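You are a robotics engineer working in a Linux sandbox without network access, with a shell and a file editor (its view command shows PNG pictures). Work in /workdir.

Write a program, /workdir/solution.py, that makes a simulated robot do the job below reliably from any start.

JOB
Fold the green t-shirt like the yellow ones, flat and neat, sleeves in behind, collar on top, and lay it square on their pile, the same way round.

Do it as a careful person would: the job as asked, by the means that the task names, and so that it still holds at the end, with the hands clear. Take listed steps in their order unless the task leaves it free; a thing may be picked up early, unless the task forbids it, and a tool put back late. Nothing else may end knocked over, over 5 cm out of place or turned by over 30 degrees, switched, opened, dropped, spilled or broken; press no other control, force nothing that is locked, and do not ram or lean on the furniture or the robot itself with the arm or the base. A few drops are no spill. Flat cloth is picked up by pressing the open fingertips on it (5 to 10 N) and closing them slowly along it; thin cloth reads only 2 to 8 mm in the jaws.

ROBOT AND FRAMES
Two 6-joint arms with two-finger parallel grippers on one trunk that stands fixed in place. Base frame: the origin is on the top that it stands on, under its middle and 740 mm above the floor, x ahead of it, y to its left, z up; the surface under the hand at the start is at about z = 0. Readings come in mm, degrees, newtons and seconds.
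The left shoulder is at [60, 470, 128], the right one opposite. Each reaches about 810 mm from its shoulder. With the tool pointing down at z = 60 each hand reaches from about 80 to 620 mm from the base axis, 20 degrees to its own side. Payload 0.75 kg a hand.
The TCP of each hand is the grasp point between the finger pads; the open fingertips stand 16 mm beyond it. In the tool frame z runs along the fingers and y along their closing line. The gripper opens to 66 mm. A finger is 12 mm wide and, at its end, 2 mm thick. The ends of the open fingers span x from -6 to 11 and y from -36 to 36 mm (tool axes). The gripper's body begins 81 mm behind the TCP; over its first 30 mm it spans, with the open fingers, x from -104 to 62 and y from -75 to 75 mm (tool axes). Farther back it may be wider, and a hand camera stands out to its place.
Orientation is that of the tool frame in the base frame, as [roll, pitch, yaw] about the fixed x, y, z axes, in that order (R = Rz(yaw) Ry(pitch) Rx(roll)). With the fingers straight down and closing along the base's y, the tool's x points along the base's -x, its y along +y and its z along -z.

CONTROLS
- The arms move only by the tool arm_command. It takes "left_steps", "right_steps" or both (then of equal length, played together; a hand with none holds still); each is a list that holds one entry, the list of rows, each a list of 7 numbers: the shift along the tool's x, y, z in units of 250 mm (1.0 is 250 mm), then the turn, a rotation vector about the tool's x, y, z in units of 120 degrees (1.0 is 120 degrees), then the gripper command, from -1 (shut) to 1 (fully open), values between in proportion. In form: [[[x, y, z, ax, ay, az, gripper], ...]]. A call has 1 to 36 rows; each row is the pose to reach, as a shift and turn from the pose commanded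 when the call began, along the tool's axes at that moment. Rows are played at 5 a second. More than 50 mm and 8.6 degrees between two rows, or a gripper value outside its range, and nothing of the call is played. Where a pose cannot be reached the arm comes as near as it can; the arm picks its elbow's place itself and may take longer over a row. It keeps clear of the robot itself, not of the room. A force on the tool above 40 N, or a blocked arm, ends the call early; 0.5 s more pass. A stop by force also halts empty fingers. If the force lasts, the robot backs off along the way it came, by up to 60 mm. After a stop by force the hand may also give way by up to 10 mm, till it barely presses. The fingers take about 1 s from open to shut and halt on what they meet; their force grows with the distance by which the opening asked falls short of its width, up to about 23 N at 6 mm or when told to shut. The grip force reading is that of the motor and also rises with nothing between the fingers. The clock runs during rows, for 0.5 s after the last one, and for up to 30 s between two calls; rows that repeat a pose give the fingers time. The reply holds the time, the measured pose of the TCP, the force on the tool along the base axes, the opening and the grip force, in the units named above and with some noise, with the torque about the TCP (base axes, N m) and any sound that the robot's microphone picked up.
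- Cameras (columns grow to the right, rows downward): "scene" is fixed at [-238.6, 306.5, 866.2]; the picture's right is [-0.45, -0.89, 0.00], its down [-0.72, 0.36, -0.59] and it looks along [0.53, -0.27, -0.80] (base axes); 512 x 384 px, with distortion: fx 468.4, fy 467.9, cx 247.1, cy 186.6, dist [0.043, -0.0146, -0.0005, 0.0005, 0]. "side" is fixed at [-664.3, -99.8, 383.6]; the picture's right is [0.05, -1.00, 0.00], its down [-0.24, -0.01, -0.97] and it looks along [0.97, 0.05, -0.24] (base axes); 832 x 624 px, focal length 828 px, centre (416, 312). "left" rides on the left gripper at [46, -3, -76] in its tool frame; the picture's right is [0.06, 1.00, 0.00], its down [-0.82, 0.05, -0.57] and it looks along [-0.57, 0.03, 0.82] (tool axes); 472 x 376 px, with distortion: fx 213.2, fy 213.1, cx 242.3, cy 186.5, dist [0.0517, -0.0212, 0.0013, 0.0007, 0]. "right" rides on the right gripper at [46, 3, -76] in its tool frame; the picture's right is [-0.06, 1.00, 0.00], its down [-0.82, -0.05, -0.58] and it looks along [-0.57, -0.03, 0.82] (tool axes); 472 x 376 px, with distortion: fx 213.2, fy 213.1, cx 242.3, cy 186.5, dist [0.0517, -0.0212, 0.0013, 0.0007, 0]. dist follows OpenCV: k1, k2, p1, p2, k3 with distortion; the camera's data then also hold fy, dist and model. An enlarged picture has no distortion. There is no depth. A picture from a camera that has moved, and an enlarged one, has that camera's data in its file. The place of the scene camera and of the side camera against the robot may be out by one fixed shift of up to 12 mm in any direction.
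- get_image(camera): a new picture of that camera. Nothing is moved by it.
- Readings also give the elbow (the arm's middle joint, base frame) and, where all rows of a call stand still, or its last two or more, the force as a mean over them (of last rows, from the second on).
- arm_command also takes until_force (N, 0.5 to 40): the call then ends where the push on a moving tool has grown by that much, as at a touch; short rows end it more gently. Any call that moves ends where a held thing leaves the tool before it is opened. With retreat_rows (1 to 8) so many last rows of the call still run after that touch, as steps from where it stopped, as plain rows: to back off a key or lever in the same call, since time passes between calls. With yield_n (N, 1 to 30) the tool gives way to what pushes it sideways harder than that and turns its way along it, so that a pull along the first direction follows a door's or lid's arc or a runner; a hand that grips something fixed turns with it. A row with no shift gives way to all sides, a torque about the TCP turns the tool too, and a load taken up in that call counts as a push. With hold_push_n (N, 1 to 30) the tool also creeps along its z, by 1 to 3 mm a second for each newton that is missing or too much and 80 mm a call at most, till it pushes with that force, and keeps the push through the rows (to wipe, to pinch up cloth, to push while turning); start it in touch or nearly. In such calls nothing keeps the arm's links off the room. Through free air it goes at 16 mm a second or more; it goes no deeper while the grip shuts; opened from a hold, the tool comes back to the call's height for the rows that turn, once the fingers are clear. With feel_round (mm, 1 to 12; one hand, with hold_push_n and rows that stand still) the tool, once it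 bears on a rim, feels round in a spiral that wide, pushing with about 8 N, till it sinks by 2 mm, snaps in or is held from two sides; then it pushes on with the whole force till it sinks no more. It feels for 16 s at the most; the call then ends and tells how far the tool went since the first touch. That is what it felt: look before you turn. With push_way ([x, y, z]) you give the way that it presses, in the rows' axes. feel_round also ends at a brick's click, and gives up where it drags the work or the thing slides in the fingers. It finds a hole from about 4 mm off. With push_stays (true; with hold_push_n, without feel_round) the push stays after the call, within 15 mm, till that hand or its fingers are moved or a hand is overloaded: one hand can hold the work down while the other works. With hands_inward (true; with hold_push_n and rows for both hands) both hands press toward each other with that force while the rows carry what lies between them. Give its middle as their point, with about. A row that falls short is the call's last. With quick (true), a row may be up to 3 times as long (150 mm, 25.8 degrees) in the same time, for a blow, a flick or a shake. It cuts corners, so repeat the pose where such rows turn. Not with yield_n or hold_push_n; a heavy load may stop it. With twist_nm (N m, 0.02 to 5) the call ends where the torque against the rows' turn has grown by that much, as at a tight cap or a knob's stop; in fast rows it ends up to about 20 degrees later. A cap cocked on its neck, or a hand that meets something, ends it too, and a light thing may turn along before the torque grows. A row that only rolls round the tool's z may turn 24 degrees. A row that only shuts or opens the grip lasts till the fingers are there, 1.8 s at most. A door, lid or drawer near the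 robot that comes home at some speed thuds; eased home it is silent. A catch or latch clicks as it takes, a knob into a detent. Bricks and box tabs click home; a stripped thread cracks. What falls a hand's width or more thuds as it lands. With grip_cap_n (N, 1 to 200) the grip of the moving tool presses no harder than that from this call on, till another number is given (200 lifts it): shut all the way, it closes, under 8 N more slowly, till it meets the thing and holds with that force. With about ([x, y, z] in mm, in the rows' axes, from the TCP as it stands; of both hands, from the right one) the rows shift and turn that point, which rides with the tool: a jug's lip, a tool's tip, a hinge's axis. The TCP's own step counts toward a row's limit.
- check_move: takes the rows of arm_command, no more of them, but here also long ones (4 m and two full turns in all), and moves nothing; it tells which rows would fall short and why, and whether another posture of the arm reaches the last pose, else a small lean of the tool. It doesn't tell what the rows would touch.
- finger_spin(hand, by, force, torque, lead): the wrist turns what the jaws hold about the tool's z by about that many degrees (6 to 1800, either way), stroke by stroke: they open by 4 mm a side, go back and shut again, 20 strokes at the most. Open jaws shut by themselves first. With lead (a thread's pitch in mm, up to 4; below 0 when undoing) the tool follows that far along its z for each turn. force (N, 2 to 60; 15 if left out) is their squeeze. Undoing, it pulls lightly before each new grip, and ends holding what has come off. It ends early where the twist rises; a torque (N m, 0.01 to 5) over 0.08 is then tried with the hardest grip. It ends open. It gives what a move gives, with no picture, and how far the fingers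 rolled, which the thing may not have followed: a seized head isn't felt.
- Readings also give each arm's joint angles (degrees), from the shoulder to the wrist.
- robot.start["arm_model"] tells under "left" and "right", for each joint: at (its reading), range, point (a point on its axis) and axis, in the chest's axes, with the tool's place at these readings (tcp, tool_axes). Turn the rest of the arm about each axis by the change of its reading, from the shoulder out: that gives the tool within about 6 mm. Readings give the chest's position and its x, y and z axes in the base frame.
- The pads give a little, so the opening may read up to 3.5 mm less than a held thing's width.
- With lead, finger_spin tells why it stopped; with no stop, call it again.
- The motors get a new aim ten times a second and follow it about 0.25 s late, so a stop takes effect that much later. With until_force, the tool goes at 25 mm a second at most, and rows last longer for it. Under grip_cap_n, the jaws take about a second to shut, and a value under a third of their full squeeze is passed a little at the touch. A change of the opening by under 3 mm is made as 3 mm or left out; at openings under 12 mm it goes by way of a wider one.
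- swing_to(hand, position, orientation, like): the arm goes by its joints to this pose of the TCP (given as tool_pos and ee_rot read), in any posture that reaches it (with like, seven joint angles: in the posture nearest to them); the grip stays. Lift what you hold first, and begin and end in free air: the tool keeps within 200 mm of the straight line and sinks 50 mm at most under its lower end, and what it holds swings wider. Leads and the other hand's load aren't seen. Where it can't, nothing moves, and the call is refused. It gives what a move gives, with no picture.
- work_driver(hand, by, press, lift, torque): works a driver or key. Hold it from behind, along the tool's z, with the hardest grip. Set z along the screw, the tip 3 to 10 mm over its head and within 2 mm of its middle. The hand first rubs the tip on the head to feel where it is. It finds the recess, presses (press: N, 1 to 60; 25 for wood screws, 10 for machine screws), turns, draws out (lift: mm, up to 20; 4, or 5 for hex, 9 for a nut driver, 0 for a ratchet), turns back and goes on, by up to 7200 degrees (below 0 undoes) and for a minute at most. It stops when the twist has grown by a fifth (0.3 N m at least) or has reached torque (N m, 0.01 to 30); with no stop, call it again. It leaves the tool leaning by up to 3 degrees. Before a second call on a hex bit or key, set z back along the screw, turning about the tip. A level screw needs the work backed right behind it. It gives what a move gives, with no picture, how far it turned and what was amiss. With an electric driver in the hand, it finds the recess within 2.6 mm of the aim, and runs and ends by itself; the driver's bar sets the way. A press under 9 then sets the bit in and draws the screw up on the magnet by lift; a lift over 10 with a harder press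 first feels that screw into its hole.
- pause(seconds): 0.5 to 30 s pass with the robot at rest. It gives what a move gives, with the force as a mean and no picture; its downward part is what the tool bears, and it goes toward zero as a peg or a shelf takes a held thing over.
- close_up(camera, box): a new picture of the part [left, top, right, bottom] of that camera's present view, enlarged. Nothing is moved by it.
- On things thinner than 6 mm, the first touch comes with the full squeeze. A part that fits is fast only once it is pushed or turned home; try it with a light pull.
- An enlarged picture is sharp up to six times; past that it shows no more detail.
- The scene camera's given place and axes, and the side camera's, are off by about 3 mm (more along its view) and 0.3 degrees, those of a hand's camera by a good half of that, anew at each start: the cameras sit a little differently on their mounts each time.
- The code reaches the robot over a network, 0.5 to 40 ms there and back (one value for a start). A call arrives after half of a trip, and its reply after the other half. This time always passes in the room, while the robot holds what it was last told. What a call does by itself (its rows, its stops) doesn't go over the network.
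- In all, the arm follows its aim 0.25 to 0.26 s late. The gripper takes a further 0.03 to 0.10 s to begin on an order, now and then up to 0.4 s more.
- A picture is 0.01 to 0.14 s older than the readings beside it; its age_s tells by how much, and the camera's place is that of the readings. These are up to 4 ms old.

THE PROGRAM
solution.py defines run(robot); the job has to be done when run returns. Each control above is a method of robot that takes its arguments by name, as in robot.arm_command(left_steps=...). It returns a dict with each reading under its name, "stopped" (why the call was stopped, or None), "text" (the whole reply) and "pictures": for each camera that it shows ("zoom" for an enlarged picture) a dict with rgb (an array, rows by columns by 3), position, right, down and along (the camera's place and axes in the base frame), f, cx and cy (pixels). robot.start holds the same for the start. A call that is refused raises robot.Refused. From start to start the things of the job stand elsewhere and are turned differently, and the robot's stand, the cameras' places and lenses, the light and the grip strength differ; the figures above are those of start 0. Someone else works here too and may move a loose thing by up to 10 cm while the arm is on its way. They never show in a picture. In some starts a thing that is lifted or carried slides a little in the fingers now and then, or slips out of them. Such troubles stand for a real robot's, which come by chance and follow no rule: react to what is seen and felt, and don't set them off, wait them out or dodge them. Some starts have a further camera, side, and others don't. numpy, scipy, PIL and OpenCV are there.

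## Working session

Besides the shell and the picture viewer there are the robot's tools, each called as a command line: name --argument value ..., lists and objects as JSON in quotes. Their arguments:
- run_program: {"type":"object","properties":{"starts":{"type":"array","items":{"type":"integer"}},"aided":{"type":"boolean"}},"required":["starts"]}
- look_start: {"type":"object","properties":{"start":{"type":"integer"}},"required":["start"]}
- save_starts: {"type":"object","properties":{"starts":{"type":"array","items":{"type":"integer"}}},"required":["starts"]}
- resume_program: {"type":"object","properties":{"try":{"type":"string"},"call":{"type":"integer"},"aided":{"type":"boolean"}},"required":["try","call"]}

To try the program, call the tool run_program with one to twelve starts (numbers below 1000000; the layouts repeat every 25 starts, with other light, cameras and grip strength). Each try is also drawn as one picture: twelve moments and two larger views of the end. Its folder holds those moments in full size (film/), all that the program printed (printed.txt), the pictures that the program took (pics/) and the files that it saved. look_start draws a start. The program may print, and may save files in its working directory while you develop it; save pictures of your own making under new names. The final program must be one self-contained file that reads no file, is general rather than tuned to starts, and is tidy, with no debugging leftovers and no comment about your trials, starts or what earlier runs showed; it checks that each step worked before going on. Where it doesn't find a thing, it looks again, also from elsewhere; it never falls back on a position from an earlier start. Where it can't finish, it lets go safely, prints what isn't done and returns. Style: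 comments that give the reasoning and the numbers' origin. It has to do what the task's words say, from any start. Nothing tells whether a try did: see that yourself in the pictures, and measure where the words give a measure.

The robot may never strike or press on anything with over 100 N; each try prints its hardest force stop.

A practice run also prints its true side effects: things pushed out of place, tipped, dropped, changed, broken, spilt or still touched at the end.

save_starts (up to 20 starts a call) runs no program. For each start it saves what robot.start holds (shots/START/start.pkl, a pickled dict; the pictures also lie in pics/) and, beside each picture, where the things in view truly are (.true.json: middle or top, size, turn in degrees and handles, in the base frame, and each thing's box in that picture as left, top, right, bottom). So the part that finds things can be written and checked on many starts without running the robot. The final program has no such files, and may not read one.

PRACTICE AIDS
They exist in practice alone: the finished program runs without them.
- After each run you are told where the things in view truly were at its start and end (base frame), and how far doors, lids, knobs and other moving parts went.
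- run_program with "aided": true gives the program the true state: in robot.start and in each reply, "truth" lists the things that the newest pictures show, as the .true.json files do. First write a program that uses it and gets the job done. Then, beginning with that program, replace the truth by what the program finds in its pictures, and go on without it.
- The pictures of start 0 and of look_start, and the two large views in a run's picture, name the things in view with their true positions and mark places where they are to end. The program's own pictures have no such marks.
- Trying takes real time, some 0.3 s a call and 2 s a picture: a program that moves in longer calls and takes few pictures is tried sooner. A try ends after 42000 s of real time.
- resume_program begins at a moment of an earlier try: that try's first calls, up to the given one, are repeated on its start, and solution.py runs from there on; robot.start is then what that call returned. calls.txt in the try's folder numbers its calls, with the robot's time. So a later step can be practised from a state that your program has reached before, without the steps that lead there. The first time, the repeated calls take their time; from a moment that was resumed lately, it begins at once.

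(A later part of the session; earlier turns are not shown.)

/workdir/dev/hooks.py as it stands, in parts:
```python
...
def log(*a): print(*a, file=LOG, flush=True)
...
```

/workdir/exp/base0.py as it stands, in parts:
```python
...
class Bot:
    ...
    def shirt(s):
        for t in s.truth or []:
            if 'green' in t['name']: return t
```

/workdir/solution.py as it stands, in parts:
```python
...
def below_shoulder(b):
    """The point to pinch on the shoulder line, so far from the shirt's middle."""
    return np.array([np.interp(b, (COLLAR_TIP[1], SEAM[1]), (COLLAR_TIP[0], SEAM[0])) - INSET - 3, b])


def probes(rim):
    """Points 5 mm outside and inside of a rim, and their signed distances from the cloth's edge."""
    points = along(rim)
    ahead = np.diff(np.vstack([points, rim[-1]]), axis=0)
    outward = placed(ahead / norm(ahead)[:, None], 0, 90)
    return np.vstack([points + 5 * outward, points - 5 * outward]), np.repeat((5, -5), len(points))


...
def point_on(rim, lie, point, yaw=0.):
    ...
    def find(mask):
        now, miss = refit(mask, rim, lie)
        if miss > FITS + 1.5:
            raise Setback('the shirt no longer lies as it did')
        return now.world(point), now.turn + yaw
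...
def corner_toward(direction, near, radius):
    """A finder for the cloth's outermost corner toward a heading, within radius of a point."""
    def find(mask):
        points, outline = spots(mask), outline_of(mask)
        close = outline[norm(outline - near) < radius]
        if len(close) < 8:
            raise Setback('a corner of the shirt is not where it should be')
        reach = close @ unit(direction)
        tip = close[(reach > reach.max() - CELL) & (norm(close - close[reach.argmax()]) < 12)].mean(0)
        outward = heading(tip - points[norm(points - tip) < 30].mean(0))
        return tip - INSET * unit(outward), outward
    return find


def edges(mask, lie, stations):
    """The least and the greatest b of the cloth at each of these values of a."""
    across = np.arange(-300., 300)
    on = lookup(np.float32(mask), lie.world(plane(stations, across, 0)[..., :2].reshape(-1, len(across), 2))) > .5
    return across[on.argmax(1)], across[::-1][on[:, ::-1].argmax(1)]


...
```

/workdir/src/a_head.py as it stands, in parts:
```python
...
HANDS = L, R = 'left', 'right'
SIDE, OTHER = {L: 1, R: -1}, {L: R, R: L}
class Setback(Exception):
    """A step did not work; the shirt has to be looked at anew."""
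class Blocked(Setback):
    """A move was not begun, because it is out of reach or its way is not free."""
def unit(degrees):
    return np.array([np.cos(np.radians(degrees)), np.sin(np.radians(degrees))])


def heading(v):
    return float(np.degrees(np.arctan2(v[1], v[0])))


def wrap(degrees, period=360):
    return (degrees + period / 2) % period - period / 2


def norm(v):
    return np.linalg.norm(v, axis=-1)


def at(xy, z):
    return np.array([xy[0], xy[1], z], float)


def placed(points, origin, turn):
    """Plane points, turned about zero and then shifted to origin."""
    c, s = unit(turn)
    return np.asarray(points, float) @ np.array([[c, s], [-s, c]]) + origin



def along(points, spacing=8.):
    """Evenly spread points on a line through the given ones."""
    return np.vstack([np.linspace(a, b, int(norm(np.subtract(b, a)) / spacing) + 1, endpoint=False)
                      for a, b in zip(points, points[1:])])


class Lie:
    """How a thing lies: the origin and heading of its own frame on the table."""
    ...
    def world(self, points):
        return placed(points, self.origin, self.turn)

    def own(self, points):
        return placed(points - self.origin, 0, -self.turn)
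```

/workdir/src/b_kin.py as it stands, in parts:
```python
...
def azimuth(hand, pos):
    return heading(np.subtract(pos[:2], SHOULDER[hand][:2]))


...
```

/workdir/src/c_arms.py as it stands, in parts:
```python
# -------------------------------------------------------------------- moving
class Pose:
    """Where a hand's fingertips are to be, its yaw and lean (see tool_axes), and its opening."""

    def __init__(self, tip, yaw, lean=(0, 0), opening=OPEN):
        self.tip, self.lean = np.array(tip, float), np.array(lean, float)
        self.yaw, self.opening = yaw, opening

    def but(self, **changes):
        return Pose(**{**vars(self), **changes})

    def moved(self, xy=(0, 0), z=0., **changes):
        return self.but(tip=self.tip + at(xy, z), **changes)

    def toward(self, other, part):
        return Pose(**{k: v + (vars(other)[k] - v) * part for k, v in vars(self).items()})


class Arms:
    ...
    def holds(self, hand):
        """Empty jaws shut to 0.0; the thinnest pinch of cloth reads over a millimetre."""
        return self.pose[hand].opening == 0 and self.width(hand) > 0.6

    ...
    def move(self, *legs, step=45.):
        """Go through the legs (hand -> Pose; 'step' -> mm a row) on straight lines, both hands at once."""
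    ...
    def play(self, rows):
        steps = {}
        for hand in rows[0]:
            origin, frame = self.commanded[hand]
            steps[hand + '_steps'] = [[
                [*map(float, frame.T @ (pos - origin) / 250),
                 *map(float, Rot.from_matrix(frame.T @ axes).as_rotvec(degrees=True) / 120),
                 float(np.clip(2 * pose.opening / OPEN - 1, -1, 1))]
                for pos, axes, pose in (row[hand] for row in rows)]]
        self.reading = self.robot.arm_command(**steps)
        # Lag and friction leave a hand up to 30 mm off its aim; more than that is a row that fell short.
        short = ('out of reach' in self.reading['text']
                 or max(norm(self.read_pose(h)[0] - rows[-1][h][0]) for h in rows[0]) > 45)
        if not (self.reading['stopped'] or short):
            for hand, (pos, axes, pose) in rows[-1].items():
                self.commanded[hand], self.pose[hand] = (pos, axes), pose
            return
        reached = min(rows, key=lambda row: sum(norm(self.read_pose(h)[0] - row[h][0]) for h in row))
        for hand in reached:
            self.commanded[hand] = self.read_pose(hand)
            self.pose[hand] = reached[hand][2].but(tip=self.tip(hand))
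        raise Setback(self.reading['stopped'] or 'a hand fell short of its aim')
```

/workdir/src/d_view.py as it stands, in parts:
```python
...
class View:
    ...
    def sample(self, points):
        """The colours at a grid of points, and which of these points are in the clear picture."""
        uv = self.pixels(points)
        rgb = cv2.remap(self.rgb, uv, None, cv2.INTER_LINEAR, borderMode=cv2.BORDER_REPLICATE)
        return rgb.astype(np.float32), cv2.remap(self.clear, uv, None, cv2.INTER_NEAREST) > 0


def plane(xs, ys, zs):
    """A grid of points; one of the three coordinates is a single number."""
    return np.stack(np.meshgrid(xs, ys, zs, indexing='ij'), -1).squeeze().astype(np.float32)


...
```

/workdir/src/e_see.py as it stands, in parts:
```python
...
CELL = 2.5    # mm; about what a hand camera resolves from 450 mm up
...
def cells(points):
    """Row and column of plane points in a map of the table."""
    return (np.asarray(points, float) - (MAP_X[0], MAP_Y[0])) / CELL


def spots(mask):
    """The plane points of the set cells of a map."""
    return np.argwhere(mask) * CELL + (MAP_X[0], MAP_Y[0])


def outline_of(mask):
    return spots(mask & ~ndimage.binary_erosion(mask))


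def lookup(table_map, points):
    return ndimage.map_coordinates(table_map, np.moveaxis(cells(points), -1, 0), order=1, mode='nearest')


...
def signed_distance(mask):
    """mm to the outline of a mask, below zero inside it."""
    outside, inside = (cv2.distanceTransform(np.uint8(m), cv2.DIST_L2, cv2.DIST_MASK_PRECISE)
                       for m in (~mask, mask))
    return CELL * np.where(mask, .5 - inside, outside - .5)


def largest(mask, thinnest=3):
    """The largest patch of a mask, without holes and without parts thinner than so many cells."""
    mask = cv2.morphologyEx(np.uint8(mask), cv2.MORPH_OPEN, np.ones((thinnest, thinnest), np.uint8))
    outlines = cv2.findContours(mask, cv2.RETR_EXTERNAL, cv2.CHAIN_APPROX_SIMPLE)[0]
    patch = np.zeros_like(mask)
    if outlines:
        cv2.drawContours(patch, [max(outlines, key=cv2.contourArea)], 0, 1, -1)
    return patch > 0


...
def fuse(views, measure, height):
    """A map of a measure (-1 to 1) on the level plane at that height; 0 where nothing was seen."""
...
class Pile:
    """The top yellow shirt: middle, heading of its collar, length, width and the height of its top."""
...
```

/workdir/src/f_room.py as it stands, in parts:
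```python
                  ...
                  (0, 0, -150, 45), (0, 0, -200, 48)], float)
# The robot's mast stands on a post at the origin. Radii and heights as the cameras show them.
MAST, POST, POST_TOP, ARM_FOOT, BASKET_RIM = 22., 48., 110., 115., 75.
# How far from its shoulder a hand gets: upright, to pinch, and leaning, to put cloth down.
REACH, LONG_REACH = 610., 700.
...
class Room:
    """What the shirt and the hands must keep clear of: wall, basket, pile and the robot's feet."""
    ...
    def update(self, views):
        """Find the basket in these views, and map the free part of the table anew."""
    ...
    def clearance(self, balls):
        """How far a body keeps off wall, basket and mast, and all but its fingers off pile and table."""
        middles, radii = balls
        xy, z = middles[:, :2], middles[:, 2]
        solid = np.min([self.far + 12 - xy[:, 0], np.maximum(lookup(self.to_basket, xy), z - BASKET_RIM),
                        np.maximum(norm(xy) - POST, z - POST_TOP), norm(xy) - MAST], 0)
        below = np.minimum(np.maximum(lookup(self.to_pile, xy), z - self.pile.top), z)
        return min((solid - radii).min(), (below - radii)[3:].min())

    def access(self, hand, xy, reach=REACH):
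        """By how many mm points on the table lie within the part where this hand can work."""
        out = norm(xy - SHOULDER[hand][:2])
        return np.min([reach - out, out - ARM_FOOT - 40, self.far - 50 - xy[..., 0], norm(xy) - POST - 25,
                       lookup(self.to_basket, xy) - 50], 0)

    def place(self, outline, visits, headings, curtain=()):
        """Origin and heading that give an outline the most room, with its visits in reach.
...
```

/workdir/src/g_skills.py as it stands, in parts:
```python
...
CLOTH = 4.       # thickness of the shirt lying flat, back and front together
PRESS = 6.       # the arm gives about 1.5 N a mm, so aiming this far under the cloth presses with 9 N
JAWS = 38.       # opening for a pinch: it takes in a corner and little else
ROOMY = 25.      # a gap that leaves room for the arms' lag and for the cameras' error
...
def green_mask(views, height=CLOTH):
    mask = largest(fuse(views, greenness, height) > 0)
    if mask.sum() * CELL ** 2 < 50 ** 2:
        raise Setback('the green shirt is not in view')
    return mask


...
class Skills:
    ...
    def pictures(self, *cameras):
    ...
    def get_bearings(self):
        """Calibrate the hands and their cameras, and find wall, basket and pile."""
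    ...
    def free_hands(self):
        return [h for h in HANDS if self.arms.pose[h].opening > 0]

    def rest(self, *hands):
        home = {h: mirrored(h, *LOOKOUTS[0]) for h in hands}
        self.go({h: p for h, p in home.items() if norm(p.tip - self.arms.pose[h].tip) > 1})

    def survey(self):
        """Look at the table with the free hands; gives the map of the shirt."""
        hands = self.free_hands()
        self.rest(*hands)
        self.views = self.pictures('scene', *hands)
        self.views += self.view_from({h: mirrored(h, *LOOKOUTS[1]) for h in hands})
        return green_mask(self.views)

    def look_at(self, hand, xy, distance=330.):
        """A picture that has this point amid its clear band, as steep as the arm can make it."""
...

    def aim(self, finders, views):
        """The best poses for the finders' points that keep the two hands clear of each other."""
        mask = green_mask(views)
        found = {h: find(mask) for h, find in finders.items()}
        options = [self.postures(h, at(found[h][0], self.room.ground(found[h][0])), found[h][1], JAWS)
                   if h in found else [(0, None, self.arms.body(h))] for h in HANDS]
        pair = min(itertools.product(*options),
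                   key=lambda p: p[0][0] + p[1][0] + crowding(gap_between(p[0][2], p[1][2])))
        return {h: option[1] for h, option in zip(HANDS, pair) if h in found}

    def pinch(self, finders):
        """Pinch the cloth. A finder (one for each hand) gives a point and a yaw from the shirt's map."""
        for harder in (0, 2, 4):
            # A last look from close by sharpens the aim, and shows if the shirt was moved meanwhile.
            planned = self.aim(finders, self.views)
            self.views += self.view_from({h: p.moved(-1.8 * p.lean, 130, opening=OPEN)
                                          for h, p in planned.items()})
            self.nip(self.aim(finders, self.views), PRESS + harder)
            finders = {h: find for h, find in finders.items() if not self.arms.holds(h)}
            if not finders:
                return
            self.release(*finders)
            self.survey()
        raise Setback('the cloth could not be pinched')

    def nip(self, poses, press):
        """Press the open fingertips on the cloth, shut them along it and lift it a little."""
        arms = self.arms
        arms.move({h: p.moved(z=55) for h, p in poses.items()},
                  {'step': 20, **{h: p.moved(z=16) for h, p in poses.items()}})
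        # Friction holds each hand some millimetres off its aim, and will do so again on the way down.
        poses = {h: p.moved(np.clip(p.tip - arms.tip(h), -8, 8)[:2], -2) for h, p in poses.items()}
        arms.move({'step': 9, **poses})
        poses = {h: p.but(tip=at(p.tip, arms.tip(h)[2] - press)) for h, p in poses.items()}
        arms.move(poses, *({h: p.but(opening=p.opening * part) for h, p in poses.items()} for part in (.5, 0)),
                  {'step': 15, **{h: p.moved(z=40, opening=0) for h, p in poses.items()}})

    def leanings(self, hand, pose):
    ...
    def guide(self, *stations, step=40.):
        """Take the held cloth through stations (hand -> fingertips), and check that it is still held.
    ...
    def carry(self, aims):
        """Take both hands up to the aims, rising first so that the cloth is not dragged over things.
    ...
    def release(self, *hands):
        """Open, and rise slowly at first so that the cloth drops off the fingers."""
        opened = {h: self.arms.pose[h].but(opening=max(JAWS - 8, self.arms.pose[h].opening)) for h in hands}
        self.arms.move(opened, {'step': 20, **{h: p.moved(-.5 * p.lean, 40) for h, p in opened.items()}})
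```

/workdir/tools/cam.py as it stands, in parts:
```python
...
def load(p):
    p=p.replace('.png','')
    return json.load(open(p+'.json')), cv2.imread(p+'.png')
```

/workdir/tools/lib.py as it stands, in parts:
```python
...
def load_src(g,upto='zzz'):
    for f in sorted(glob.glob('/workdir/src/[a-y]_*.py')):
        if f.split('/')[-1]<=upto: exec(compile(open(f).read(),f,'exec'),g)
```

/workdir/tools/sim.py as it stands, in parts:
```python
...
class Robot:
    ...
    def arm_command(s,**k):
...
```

View /workdir/view/a.jpg

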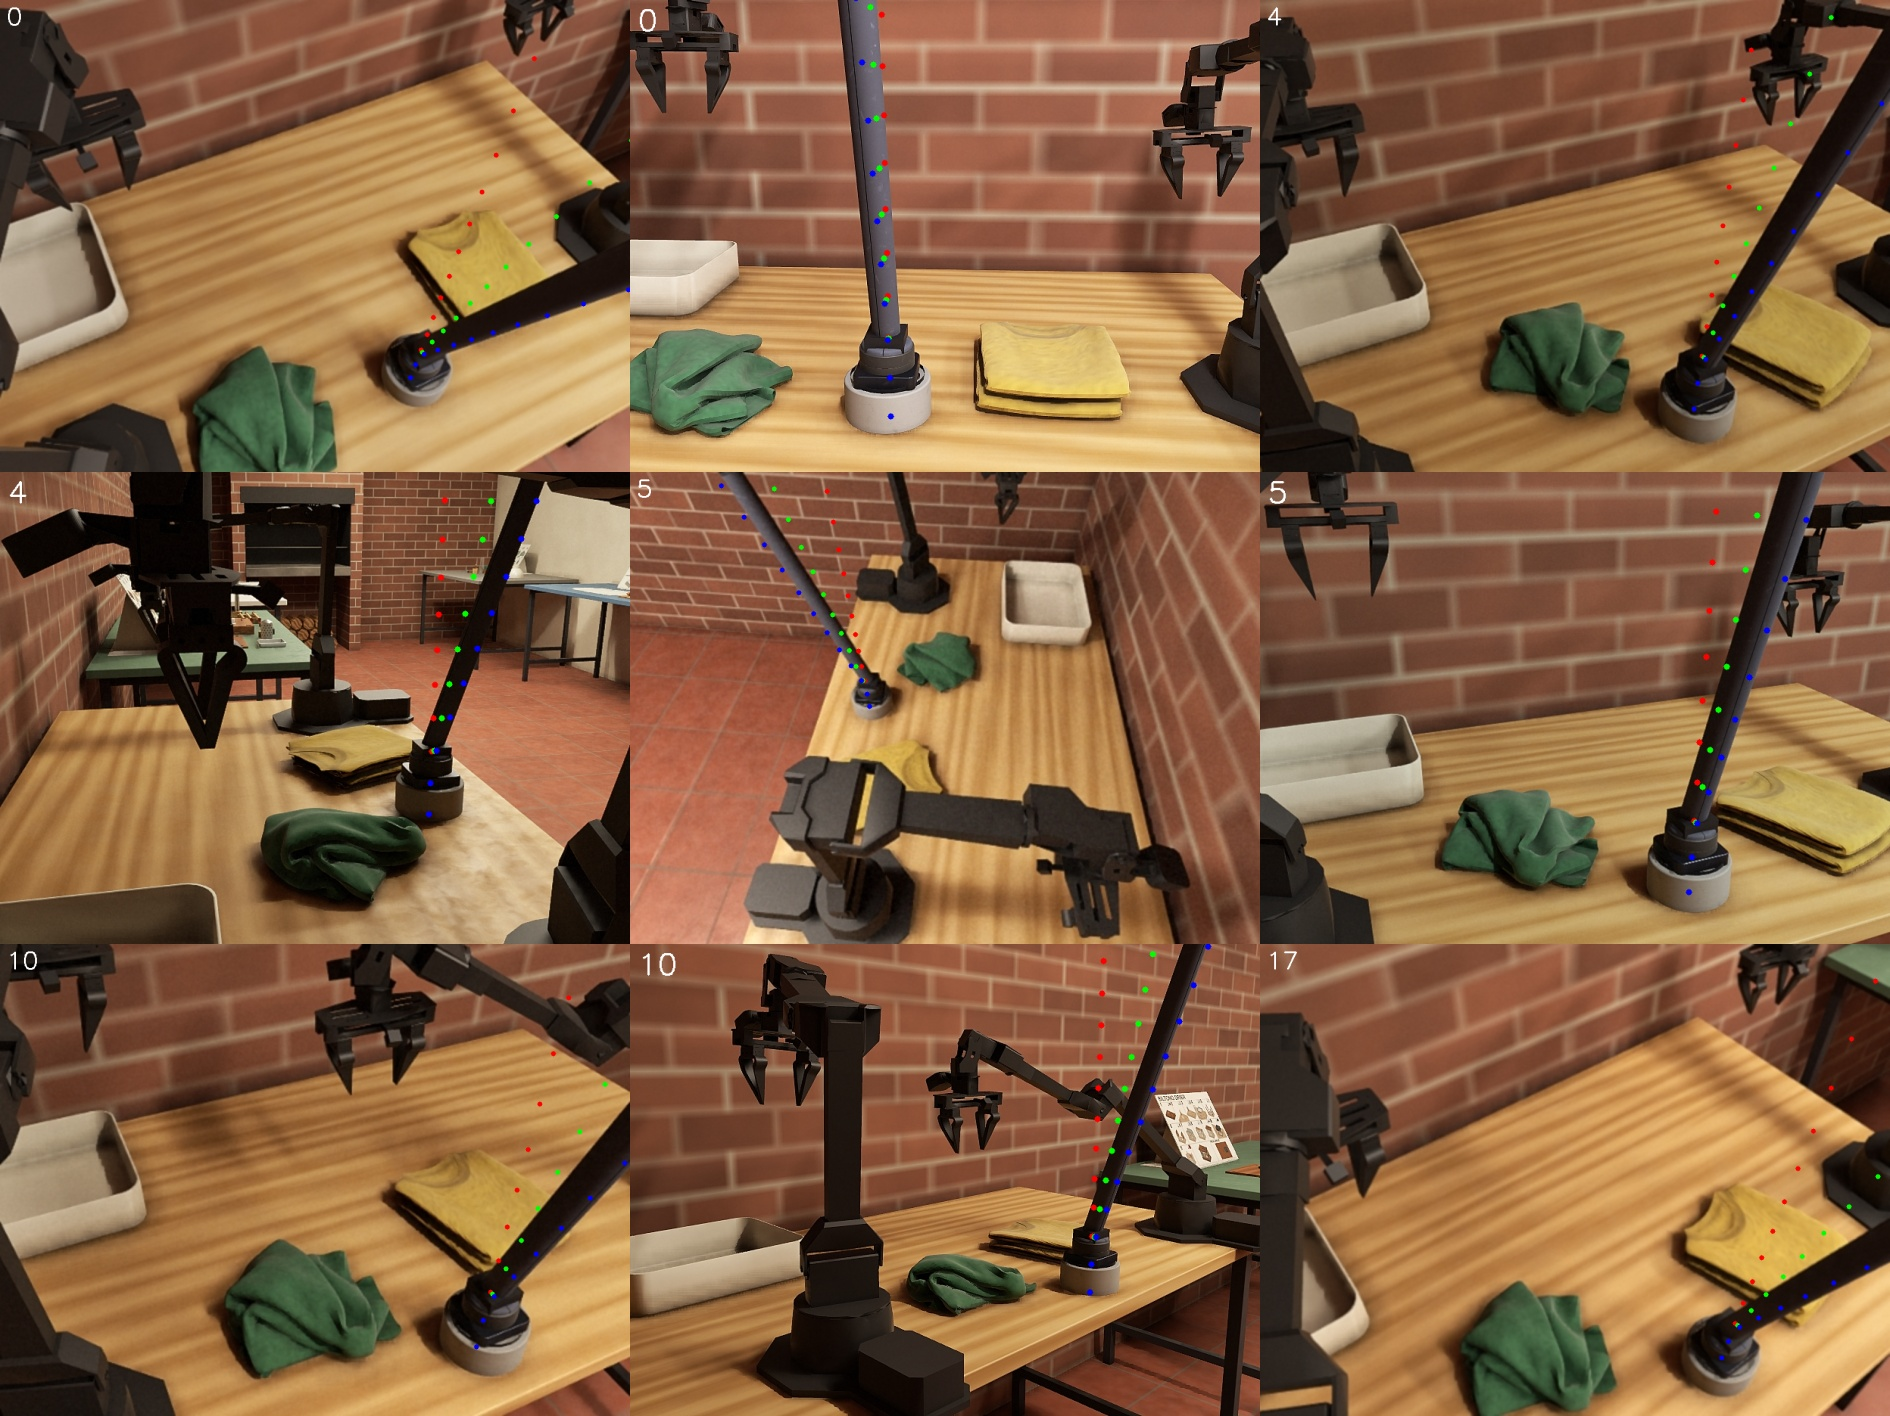

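```bash
cd /workdir; mkdir -p old/012src; cp src/* dev/* old/012src/; python3 - <<'EOF'
import re
def sub(f,a,b):
    s=open(f).read(); assert a in s,(f,a); open(f,'w').write(s.replace(a,b,1))
# arms
sub('src/c_arms.py',"self.reading = self.robot.arm_command(**steps)","self.reading = self.robot.arm_command(**steps, grip_cap_n=GRIP)")
sub('src/c_arms.py',"class Pose:","GRIP = 20.    # N; asked for as a force, the grip is as firm on a thin wad as on a thick one\n\n\nclass Pose:")
# patches
sub('src/e_see.py','''def largest(mask, thinnest=3):
    """The largest patch of a mask, without holes and without parts thinner than so many cells."""
    mask = cv2.morphologyEx(np.uint8(mask), cv2.MORPH_OPEN, np.ones((thinnest, thinnest), np.uint8))
    outlines = cv2.findContours(mask, cv2.RETR_EXTERNAL, cv2.CHAIN_APPROX_SIMPLE)[0]
    patch = np.zeros_like(mask)
    if outlines:
        cv2.drawContours(patch, [max(outlines, key=cv2.contourArea)], 0, 1, -1)
    return patch > 0
''','''def largest(mask, thinnest=3, share=1.):
    """The largest patch of a mask and those with at least that share of its area.

    They come without holes and without parts thinner than so many cells.
    """
    mask = cv2.morphologyEx(np.uint8(mask), cv2.MORPH_OPEN, np.ones((thinnest, thinnest), np.uint8))
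    outlines = cv2.findContours(mask, cv2.RETR_EXTERNAL, cv2.CHAIN_APPROX_SIMPLE)[0]
    areas = [cv2.contourArea(outline) for outline in outlines]
    kept = [outline for outline, area in zip(outlines, areas) if area >= share * max(areas)]
    return cv2.drawContours(np.zeros_like(mask), kept, -1, 1, -1) > 0
''')
# mast
sub('src/f_room.py','''# The robot's mast stands on a post at the origin. Radii and heights as the cameras show them.
MAST, POST, POST_TOP, ARM_FOOT, BASKET_RIM = 22., 48., 110., 115., 75.''','''# The robot's mast leans back from a post at the origin. Radii and heights as the cameras show them.
MAST, MAST_SLOPE, POST, POST_TOP, ARM_FOOT, BASKET_RIM = 28., .33, 48., 110., 115., 75.''')
sub('src/f_room.py','''        solid = np.min([''','''        mast = np.hypot(xy[:, 0] + MAST_SLOPE * np.maximum(z - POST_TOP, 0), xy[:, 1]) - MAST
        solid = np.min([''')
sub('src/f_room.py',"norm(xy) - MAST], 0)","mast], 0)")
# skills
g='src/g_skills.py'
sub(g,"JAWS = 38.       # opening for a pinch: it takes in a corner and little else","JAWS = 30.       # opening for a pinch: it takes in a corner and little else")
sub(g,'''    mask = largest(fuse(views, greenness, height) > 0)
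''','''    """The map of the shirt. A hand that hides a part of it may cut it into patches."""
    mask = largest(fuse(views, greenness, height) > 0, share=.1)
''')
sub(g,'''    def survey(self):
        """Look at the table with the free hands; gives the map of the shirt."""''','''    def survey(self):
        """Look at the table with the free hands."""''')
sub(g,"        return green_mask(self.views)\n","")
sub(g,'''    def aim(self, finders, views):''','''    def aim(self, finders, jaws, height):''')
sub(g,"mask = green_mask(views)\n        found","mask = green_mask(self.views, height)\n        found")
sub(g,"found[h][1], JAWS)","found[h][1], jaws)")
sub(g,"def pinch(self, finders):","def pinch(self, finders, jaws=JAWS, height=CLOTH):")
sub(g,"planned = self.aim(finders, self.views)","planned = self.aim(finders, jaws, height)")
sub(g,"self.nip(self.aim(finders, self.views), PRESS + harder)","self.nip(self.aim(finders, jaws, height), PRESS + harder)")
sub(g,'''        arms.move(poses, *({h: p.but(opening=p.opening * part) for h, p in poses.items()} for part in (.5, 0)),
                  {'step': 15, **{h: p.moved(z=40, opening=0) for h, p in poses.items()}})
''','''        shut = {h: p.but(opening=0) for h, p in poses.items()}
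        lifted = {'step': 15, **{h: p.moved(z=40) for h, p in shut.items()}}
        try:
            arms.move(poses, shut, shut, lifted)
        except Setback as stop:
            # A pleat that gives way between the closing jaws is taken for a thing that has been lost.
            if 'left the tool' not in str(stop):
                raise
            arms.move(shut, lifted)
''')
sub(g,'''        """Open, and rise slowly at first so that the cloth drops off the fingers."""
        opened = {h: self.arms.pose[h].but(opening=max(JAWS - 8, self.arms.pose[h].opening)) for h in hands}
        self.arms.move(opened, {'step': 20, **{h: p.moved(-.5 * p.lean, 40) for h, p in opened.items()}})
''','''        """Make up for the way that friction has cost, open, and rise slowly so that the cloth drops off."""
        arms = self.arms
        there = {h: arms.pose[h].moved(np.clip(arms.pose[h].tip - arms.tip(h), -8, 8)[:2]) for h in hands}
        opened = {h: p.but(opening=max(JAWS, p.opening)) for h, p in there.items()}
        arms.move(there, opened, {'step': 20, **{h: p.moved(-.5 * p.lean, 40) for h, p in opened.items()}})
''')
EOF
cat > src/h_shirt.py <<'EOF'


# ----------------------------------------------------------------- the shirt
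# Its own frame: a runs from the hem to the collar, b to the left of that. The left half of its
# outline was measured on the shirt lying flat.
HEM, ARMPIT, CUFF, SLEEVE = np.array([(0., 156.), (250., 156.), (238., 197.), (312., 247.)])
SEAM, COLLAR_TIP, NAPE = np.array([(380., 152.), (423., 52.), (411., 20.)])
MIRROR = np.array([1, -1])
INSET = 14.    # an edge or corner is pinched this far in
# Stretches of the outline by which the shirt is recognised. Each has the cloth on its right.
HEM_RIM = np.array([(120, -HEM[1]), HEM * MIRROR, HEM, (120, HEM[1])])
NECK_RIM = np.array([(400, 105), COLLAR_TIP, NAPE, NAPE * MIRROR, COLLAR_TIP * MIRROR, (400, -105)])
SLEEVE_RIM = np.vstack([CUFF, SLEEVE, SEAM, NECK_RIM[1:-1]])
FITS = 4.8    # mm; a rim that is there is missed by less on average, the best other place by more


def other_side(rim):
    return rim[::-1] * MIRROR


def below_shoulder(b):
    """The point to pinch on the shoulder line, so far from the shirt's middle."""
    return np.array([np.interp(b, (COLLAR_TIP[1], SEAM[1]), (COLLAR_TIP[0], SEAM[0])) - INSET - 1, b])


def probes(rim):
    """Points 5 mm outside and inside of a rim, and their signed distances from the cloth's edge."""
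    points = along(rim)
    ahead = np.diff(np.vstack([points, rim[-1]]), axis=0)
    outward = placed(ahead / norm(ahead)[:, None], 0, 90)
    return np.vstack([points + 5 * outward, points - 5 * outward]), np.repeat((5, -5), len(points))


class Match(Lie):
    """The lie, near a given one, that puts a rim on the mask's outline; miss is its mean miss in mm."""

    def __init__(self, mask, rim, near):
        distance, (points, expected) = signed_distance(mask), probes(rim)
        middle = points.mean(0)

        def misses(x):
            return lookup(distance, placed(points - middle, x[:2], x[2] / 2)) - expected

        x = np.r_[near.world(middle), near.turn * 2]    # a degree moves the rim by about 2 mm
        for scale in (15, 3):
            x = optimize.least_squares(misses, x, loss='cauchy', f_scale=scale, diff_step=1e-3).x
        super().__init__(placed(-middle, x[:2], x[2] / 2), wrap(x[2] / 2))
        self.rim, self.miss = rim, np.minimum(abs(misses(x)), 20).mean()

    def finder(self, point, yaw=0.):
        """A finder for this point of the shirt's own frame; it keeps the point INSET inside the edge."""
        def find(mask):
            now = Match(mask, self.rim, self)
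            if now.miss > FITS + 2:
                raise Setback('the shirt no longer lies as it did')
            line = spots(abs(signed_distance(mask) + INSET) < .6 * CELL)
            return line[norm(line - now.world(point)).argmin()], now.turn + yaw
        return find


def recognise(mask, *rims):
    """The best match of one of these rims anywhere on the mask's outline, or None if none fits."""
    distance, outline, options = signed_distance(mask), outline_of(mask), []
    for rim in rims:
        (points, expected), anchor = probes(rim), rim[len(rim) // 2]
        for turn in range(0, 360, 5):
            found = lookup(distance, outline[:, None] + placed(points[::3] - anchor, 0, turn))
            miss = np.minimum(abs(found - expected[::3]), 20).mean(1)
            options.append((miss.min(), rim, Lie(outline[miss.argmin()] - placed(anchor, 0, turn), turn)))
    _, rim, lie = min(options, key=lambda option: option[0])
    match = Match(mask, rim, lie)
    return match if match.miss < FITS else None


def corner_toward(direction, near, radius):
    """A finder for the cloth's outermost corner toward a heading, within radius of a point."""
    def find(mask):
        points, outline = spots(mask), outline_of(mask)
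        close = outline[norm(outline - near) < radius]
        if len(close) < 8:
            raise Setback('a corner of the shirt is not where it should be')
        reach = close @ unit(direction)
        tip = close[(reach > reach.max() - CELL) & (norm(close - close[reach.argmax()]) < 12)].mean(0)
        outward = heading(tip - points[norm(points - tip) < 30].mean(0))
        return tip - INSET * unit(outward), outward
    return find


def edges(mask, lie, stations):
    """The least and the greatest b of the cloth at each of these values of a."""
    across = np.arange(-300., 300)
    on = lookup(np.float32(mask), lie.world(plane(stations, across, 0)[..., :2].reshape(-1, len(across), 2))) > .5
    return across[on.argmax(1)], across[::-1][on[:, ::-1].argmax(1)]


def neckline(view, lie, height):
    """How much darker it is inside the front's neckline than on its ribbing, or None if that is hidden.

    The front is cut out about 60 mm deep; the back has only a flat band there.
    """
    steps = []
    for depth in (50, 56, 62, 68):
        b = np.linspace(-.9, .9, 41)
        arc = np.c_[COLLAR_TIP[0] - depth * (1 - abs(b) ** 2.3), COLLAR_TIP[1] * b]
        outward = placed(np.gradient(arc, axis=0), 0, -90)
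        outward /= norm(outward)[:, None]
        bands = lie.world(arc + np.arange(-12, 13, 2)[:, None, None] * -outward)
        rgb, seen = view.sample(np.dstack([bands, np.full(bands.shape[:2], height)]))
        if (seen & (rgb[..., 1] >= rgb[..., 0])).mean() < .9:
            return None
        light = np.log(rgb[..., 1] + 5).mean(1)
        steps.append(light[:5].mean() - light[-5:].mean())
    return max(steps)
EOF
cat > src/i_job.py <<'EOF'


# ------------------------------------------------------------------- the job
# This cloth is limp: whatever lies outside the line between the two hands flops over. So each hold
# lays open what the next one needs: one corner, two far corners, the shoulders, the line of a fold.
HIGH = 545.        # the shirt hangs free from any of its points
STRETCH = 12.      # friction keeps two hands about this much closer than they are told to be
DIAGONAL = norm(SLEEVE - HEM * MIRROR) - 2 * INSET + STRETCH
TAPER = 5.         # the folded strip is this much narrower a side at the hem, which is to be hidden
LOOP = 8.          # cloth that each half of a fold's round takes up
WAD = 10.          # cloth between the fingertips and the crest of the fold that they hold
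STRIP = 10.        # height of the strip's edges
TURNING = 150.
LEAD = 82.
CLOSING = 90.
PEEL = 0.
EDGE_IN = 17.
GRIP_B = 130.


class Folder(Skills):
    """The steps of the job. Each ends in a state that it has checked, or raises Setback."""

    def take_corner(self):
        """Pinch the corner that sticks out farthest; gives the hand that has it."""
        # Seen from aside, a bulge of a heap seems to stick out beyond it: look from above.
        middle = spots(largest(green_mask(self.views))).mean(0)
        self.views += self.look_at(L if middle[1] > 0 else R, middle)
        mask = largest(green_mask(self.views))
        outline, middle = outline_of(mask), spots(mask).mean(0)
        within = {h: self.room.access(h, outline) > -10 for h in HANDS}
        out = norm(outline - middle) * (within[L] | within[R])
        if not out.any():
            raise Setback('the shirt is out of reach')
        hand, corner = L if within[L][out.argmax()] else R, outline[out.argmax()]
        self.rest(OTHER[hand])
        self.pinch({hand: corner_toward(heading(corner - middle), corner, 35)})
        return hand

    def trail(self, hand):
        """Let the shirt hang from one hand, then draw its lowest end out on the table."""
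        lie = self.room.place(np.array([(-40, -70), (220, -70), (220, 70), (-40, 70)]),
                              [(hand, (0, 0), 590), (OTHER[hand], (0, 0), REACH), (hand, (330, 0), REACH)],
                              SIDE[hand] * np.arange(90, 151, 15))
        tip = self.arms.pose[hand].tip
        self.guide({hand: at(tip, 130)}, {hand: np.maximum(tip, (170, -np.inf, 330))},
                   {hand: at(lie.world((-20, 0)), HIGH)}, step=48)
        self.guide({hand: at(lie.world((330, 0)), 260)}, step=35)
        return lie

    def take_far_corners(self, hand):
        """From a hold with one hand to two far-apart corners in both.

        Wherever a shirt is held, a corner hangs lowest; from a corner, it is an opposite one.
        """
        for _ in range(3):
            lie = self.trail(hand)
            self.survey()
            # To the scene camera, the part that still hangs would seem to lie beyond the lowest end.
            self.views = [view for view in self.views if view.camera in HANDS]
            self.pinch({OTHER[hand]: corner_toward(lie.turn + 180, lie.origin, 260)})
            # A dragged cloth that rises to a hand is longer than its span by 0.7 of that rise.
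            held = self.arms.pose[hand].tip
            if norm((held - self.arms.pose[OTHER[hand]].tip)[:2]) + .7 * held[2] > DIAGONAL - 60:
                return
            self.guide({hand: at(held, 60)})
            self.release(hand)
            self.rest(hand)
            hand = OTHER[hand]
        raise Setback('no two corners of the shirt were found')

    def lay(self, span, depth, outline, visits, headings):
        """Let the shirt hang that deep between the hands, and lay it down moving away from the robot.

        The hands go 65 mm farther than it is deep, so it is dragged smooth. Outline and visits (see
        Room.place) count from the middle between the hands where they end, x being their way.
        """
        ends = {h: np.array([0, SIDE[h] * span / 2]) for h in HANDS}
        starts = {h: ends[h] - (depth + 65, 0) for h in HANDS}
        visits = visits + [(h, ends[h], LONG_REACH) for h in HANDS]
        lie = self.room.place(np.vstack([outline, other_side(np.array(outline))]), visits, headings,
                              list(starts.values()))
        self.carry({h: at(lie.world(starts[h]), depth + 45) for h in HANDS})
        self.guide({h: at(lie.world(ends[h]), 15) for h in HANDS}, step=35)
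        self.release(*HANDS)

    def lay_diagonal(self):
        """Laid down by two far corners, the shirt lies doubled with its shoulders or its hem open."""
        self.lay(DIAGONAL, 340, [(10, 250), (-230, 170), (-330, 130)],
                 [(h, (-250, -15 * SIDE[h]), REACH) for h in HANDS], range(-30, 31, 5))

    def lay_by(self, end, point, yaw):
        """Take an end of the shirt by a point and its mirror image, and lay the shirt down whole."""
        left = 1 if unit(end.turn)[0] > 0 else -1    # the side of the shirt that lies to the robot's left
        sides = {h: SIDE[h] * left for h in HANDS}
        self.pinch({h: end.finder(point * (1, sides[h]), yaw * sides[h]) for h in HANDS})
        # The pinches have gathered cloth from between the hands, so it needs no more stretching.
        span = np.clip(norm(self.arms.pose[L].tip - self.arms.pose[R].tip), 2 * point[1] - 10, 2 * point[1] + 10)
        depth = max(point[0], COLLAR_TIP[0] - point[0]) + 7
        # The free part of the table runs aslant, from beside the post to beyond the pile.
        self.lay(span, depth, [(40, 60), (0, 165), (-120, 185), (-depth - 25, 160)],
                 [(R, (5, -100), REACH), (L, (15 - depth, -95), REACH)], range(-50, -9, 5))

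    def find_ends(self):
        """The matches of the hem and of the shoulders where they lie open, and whether the shirt is flat."""
        self.survey()
        mask = green_mask(self.views)
        hem = recognise(mask, HEM_RIM)
        if hem:
            neck = Match(mask, NECK_RIM, hem)
            if neck.miss < FITS and norm(neck.world(NAPE) - hem.world(NAPE)) < 40:
                return hem, neck, True
        return hem, recognise(mask, SLEEVE_RIM, other_side(SLEEVE_RIM)), False

    def front_up(self, neck, height=CLOTH):
        """Whether the neckline shows, seen from close by."""
        spot = neck.world((COLLAR_TIP[0] - 40, 0))
        hand = max(HANDS, key=lambda h: self.room.access(h, spot[None])[0])
        self.views += self.look_at(hand, spot, 230)
        self.rest(hand)
        steps = [neckline(view, neck, height) for view in self.views]
        return max([step for step in steps if step is not None], default=0) > .09

    def spread(self):
        """Lay the shirt down by one end after the other, till it lies flat on its back.

        Each lay puts the held end away from the robot and leaves the other one open near it.
        """
        last = None
        for _ in range(6):
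            hem, neck, flat = self.find_ends()
            if flat and self.front_up(neck):
                return hem, neck
            if neck and last != 'shoulders':
                self.lay_by(neck, below_shoulder(GRIP_B), 0)
                last = 'shoulders'
            elif hem and last != 'hem':
                self.lay_by(hem, HEM + (INSET, -INSET), -45)
                last = 'hem'
            else:
                self.take_far_corners(self.take_corner())
                self.lay_diagonal()
                last = None
        raise Setback('the shirt would not lie flat on its back')

    def fold_sides(self, hem, neck):
        """Fold both sides in behind, in one move.

        Lifted by the line of its near fold, the shirt hangs with that side behind it. The other side
        is laid down first, moving away; then the hands turn back and lay the middle on top of it.
        """
        upper = L if neck.turn > 0 else R    # the hand that takes the shoulder
        lower, near = OTHER[upper], np.array([1, SIDE[upper]])
        edge = {upper: self.room.pile.width / 2, lower: self.room.pile.width / 2 - TAPER}
        held = {upper: below_shoulder(edge[upper] + LOOP), lower: np.array([INSET, edge[lower] + LOOP])}
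        self.pinch({upper: neck.finder(held[upper] * near), lower: hem.finder(held[lower] * near)})
        ends = {upper: held[upper][0] + STRETCH / 2, lower: held[lower][0] - STRETCH / 2}
        # Where the fingertips would end if they went on to lay the shirt down whole.
        whole = {h: WAD - 3 * edge[h] - 2 * LOOP for h in HANDS}
        path = [({h: whole[h] + 420 for h in HANDS}, 375), ({h: whole[h] + LEAD for h in HANDS}, TURNING),
                ({h: -.75 * edge[h] for h in HANDS}, 145), ({h: .15 * edge[h] for h in HANDS}, 50),
                ({h: edge[h] - WAD for h in HANDS}, 14)]
        path = [({h: near * (ends[h], b[h]) for h in HANDS}, z) for b, z in path]
        outline = near * [(-10, -130), (-10, 100), (200, 100), (SLEEVE[0], 150), (430, 100), (430, -130)]
        visits = [(h, path[n][0][h], LONG_REACH + 30) for h in HANDS for n in (1, -1)]
        visits += [(h, (200, SIDE[h] * 80), REACH) for h in HANDS]
        lie = self.room.place(outline, visits, SIDE[upper] * np.arange(25, 81, 5), list(path[0][0].values()))
        stations = [{h: at(lie.world(points[h]), z) for h in HANDS} for points, z in path]
        self.carry(stations[0])
        self.guide(stations[1], step=32)
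        self.guide(*stations[2:], step=28)
        self.release(*HANDS)
        return lie

    def find_strip(self, lie):
        """The folded strip's lie, by its edges and the tips of its collar."""
        self.survey()
        mask = green_mask(self.views, STRIP)
        stations = np.arange(30., 380, 10)
        low, high = edges(mask, lie, stations)
        slope, offset = np.polyfit(stations, (low + high) / 2, 1)
        lie = Lie(lie.world((0, offset)), lie.turn + np.degrees(np.arctan(slope)))
        cloth = lie.own(spots(mask))
        collar = cloth[abs(cloth[:, 1]) < 70, 0].max()
        if np.percentile(high - low, 80) > self.room.pile.width + 45:
            raise Setback('the sides did not fold in')
        return Lie(lie.world((collar - COLLAR_TIP[0], 0)), lie.turn)

    def look_at_pile(self):
        """Views of the pile from above, and from the scene camera."""
        pile = self.room.pile
        views = [view for end in (-1, 1)
                 for view in self.look_at(R, pile.middle + end * 50 * unit(azimuth(R, pile.middle)), 400)]
        self.rest(R)
        return views + self.pictures('scene')

    def stack(self, lie):
        """Lift the strip by the line of its last fold, and lay both halves on the pile, collar on top."""
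        pile = self.room.pile = Pile(self.look_at_pile(), self.room.pile)    # it may have been moved
        self.room.update([])
        length = pile.length + 6
        fold = COLLAR_TIP[0] - length - LOOP

        def by_edge(hand):
            def find(mask):
                edge = np.median(edges(mask, lie, fold + np.arange(-30, 31, 10))[hand == L])
                return lie.world((fold, edge - SIDE[hand] * EDGE_IN)), lie.turn + CLOSING
            return find

        self.pinch({h: by_edge(h) for h in HANDS}, 40, STRIP)
        taken = {h: self.arms.pose[h].tip for h in HANDS}
        on_pile, apart = Lie(pile.middle, pile.heading), norm(taken[L] - taken[R]) + STRETCH / 2 * (CLOSING > 0)

        def over(ahead, height):
            return {h: at(on_pile.world((ahead, SIDE[h] * apart / 2)), pile.top + height) for h in HANDS}

        self.guide({h: at(taken[h][:2] + PEEL * unit(lie.turn), length + 25) for h in HANDS}, step=30)
        self.carry(over(length / 2 + 55, length + 25))
        # The mast can keep the left arm from the pile's near end; the right hand then does the rest.
        for short in range(0, 100, 15):
            with contextlib.suppress(Blocked):
                end = 15 + short - length / 2
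                self.guide(over(end + 30, 32), over(end, 24), step=26)
                return self.release(*HANDS)
        raise Blocked('the pile is out of reach')

    def inspect(self):
        self.survey()
        self.views += self.look_at_pile()

    def let_go(self):
        """Put whatever is held down on the free table, and take the hands away."""
        arms = self.arms
        shut = [h for h in HANDS if arms.pose[h].opening == 0]
        lifted = [h for h in shut if arms.holds(h) and arms.pose[h].tip[2] > 110]
        with contextlib.suppress(Setback):
            if len(lifted) == 2:
                self.guide({h: at(arms.pose[h].tip, 80) for h in HANDS})
                lifted = []
        with contextlib.suppress(Setback):
            self.release(*(h for h in shut if h not in lifted[:1]))
        with contextlib.suppress(Setback):
            self.rest(*self.free_hands())
        for hand in lifted[:1]:
            with contextlib.suppress(Setback):
                spot = self.room.place(np.array([(-150, -150), (150, -150), (150, 150), (-150, 150)]),
                                       [(h, (0, 0), 580) for h in HANDS], [0]).origin
                self.guide({hand: at(spot, 400)}, {hand: at(spot, 70)})
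            with contextlib.suppress(Setback):
                self.release(hand)
                self.rest(hand)


def run(robot):
    folder = Folder(robot)
    folder.get_bearings()
    for attempt in range(ATTEMPTS):
        try:
            folder.stack(folder.find_strip(folder.fold_sides(*folder.spread())))
            folder.inspect()
            return
        except Setback as setback:
            print(f'Setback: {setback}')
            folder.let_go()


ATTEMPTS = 3
EOF
cat > /tmp/rec.py <<'EOF'
import sys; sys.path.insert(0,'/workdir/tools')
from rec import *
load_src(globals())
FITS=99
for f in sorted(glob.glob('/workdir/runs/012*/d*_tell_lay.pkl')+glob.glob('/workdir/runs/012*/d*_find_*.pkl')+glob.glob('/workdir/runs/012*/d001*.pkl')):
    d=pickle.load(open(f,'rb')); views=undump(View,d['views']); mask=green_mask(views); t=time.time()
    hem=recognise(mask,HEM_RIM); sl=recognise(mask,SLEEVE_RIM,other_side(SLEEVE_RIM)); T=d['truth']; c=np.array(T['own_corners'])[:,:2]
    nl=[neckline(v,sl,4) for v in views] if sl.miss<5 else []
    print(f.split('start')[1][:-4].ljust(24),f'hem {hem.miss:.1f} err {norm(hem.world((0,0))-c[:2].mean(0)):.0f}  sleeve {sl.miss:.1f} turn {sl.turn:.0f} err {norm(sl.world((411,0))-T["neck"][:2]):.0f}',f'{time.time()-t:.1f}s',[v.camera[0]+f'{x:.2f}' for v,x in zip(views,nl) if x is not None])
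EOF
python3 /tmp/rec.py
```

```text
200/d001_get_bearings    hem 14.4 err 67  sleeve 8.9 turn 126 err 128 0.3s []
200/d011_tell_lay        hem 6.7 err 240  sleeve 3.0 turn 139 err 3 0.4s ['l0.01']
200/d017_find_ends       hem 7.6 err 320  sleeve 3.3 turn 84 err 3 0.4s ['l0.04', 'r0.03', 'r0.02', 'l0.08']
200/d028_tell_lay        hem 6.5 err 231  sleeve 3.2 turn 143 err 3 0.4s ['l0.04']
201/d001_get_bearings    hem 11.3 err 110  sleeve 10.7 turn -56 err 192 0.2s []
202/d001_get_bearings    hem 12.1 err 79  sleeve 10.0 turn 177 err 187 0.3s []
202/d011_tell_lay        hem 6.7 err 244  sleeve 2.2 turn 121 err 9 0.4s ['s0.03', 'l-0.02', 'l-0.01']
202/d017_find_ends       hem 5.5 err 280  sleeve 4.4 turn 81 err 6 0.5s ['r-0.08', 'l-0.12']
203/d001_get_bearings    hem 10.4 err 100  sleeve 8.8 turn -173 err 182 0.2s []
203/d011_tell_lay        hem 7.3 err 142  sleeve 2.5 turn 141 err 20 0.4s ['l-0.02']
203/d017_find_ends       hem 6.1 err 212  sleeve 5.3 turn 81 err 21 0.4s []
203/d024_find_strip      hem 6.0 err 163  sleeve 6.2 turn -79 err 220 0.4s []
206/d001_get_bearings    hem 11.4 err 105  sleeve 11.0 turn -63 err 204 0.2s []
206/d011_tell_lay        hem 6.6 err 215  sleeve 2.8 turn 143 err 8 0.4s ['s0.00', 'l0.02', 'l0.02']
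206/d017_find_ends       hem 5.3 err 297  sleeve 3.9 turn 83 err 6 0.4s ['s0.12', 'l-0.04', 'r0.01', 'r0.00', 'l-0.14']
206/d024_find_strip      hem 5.5 err 287  sleeve 6.8 turn 93 err 165 0.4s []
207/d001_get_bearings    hem 10.6 err 107  sleeve 11.5 turn 144 err 168 0.3s []
207/d017_tell_lay        hem 8.1 err 185  sleeve 2.9 turn -143 err 6 0.5s ['s0.07', 'l0.10', 'l0.08']
207/d023_tell_lay        hem 2.2 err 12  sleeve 6.4 turn 149 err 211 0.5s []
208/d001_get_bearings    hem 11.2 err 109  sleeve 10.5 turn -80 err 196 0.3s []
208/d011_tell_lay        hem 7.2 err 146  sleeve 2.1 turn 130 err 1 0.4s ['l-0.01']
208/d017_find_ends       hem 5.4 err 189  sleeve 3.6 turn 83 err 5 0.4s ['r0.01', 'l-0.10', 'l-0.11']
208/d028_tell_lay        hem 8.2 err 168  sleeve 2.7 turn 117 err 5 0.4s []
209/d001_get_bearings    hem 11.3 err 106  sleeve 10.7 turn -81 err 197 0.3s []
209/d017_tell_lay        hem 7.7 err 215  sleeve 3.0 turn -153 err 4 0.4s ['s0.02', 'l0.05', 'l0.05']
211/d001_get_bearings    hem 12.6 err 74  sleeve 10.3 turn -73 err 205 0.3s []
211/d011_tell_lay        hem 8.8 err 132  sleeve 2.9 turn 141 err 12 0.4s ['s0.01', 'l0.03', 'l0.03']
211/d017_find_ends       hem 5.3 err 161  sleeve 3.2 turn 83 err 9 0.4s ['s-0.01', 'r-0.00', 'r-0.00']
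212/d001_get_bearings    hem 11.4 err 111  sleeve 11.0 turn -57 err 198 0.3s []
212/d017_tell_lay        hem 7.2 err 247  sleeve 2.4 turn -153 err 3 0.4s ['s0.12', 'l0.48', 'l0.47']
212/d023_tell_lay        hem 1.6 err 11  sleeve 6.1 turn 139 err 208 0.4s []
212/d030_tell_lay        hem 6.0 err 145  sleeve 4.3 turn 106 err 13 0.4s ['l0.19']
214/d001_get_bearings    hem 11.6 err 114  sleeve 11.0 turn -118 err 157 0.3s []
218/d001_get_bearings    hem 11.1 err 110  sleeve 11.5 turn 165 err 174 0.3s []
218/d011_tell_lay        hem 6.5 err 240  sleeve 2.3 turn 132 err 7 0.4s ['s-0.08', 'l0.13', 'l0.12']
218/d017_find_ends       hem 7.9 err 155  sleeve 4.0 turn 75 err 15 0.4s []
```

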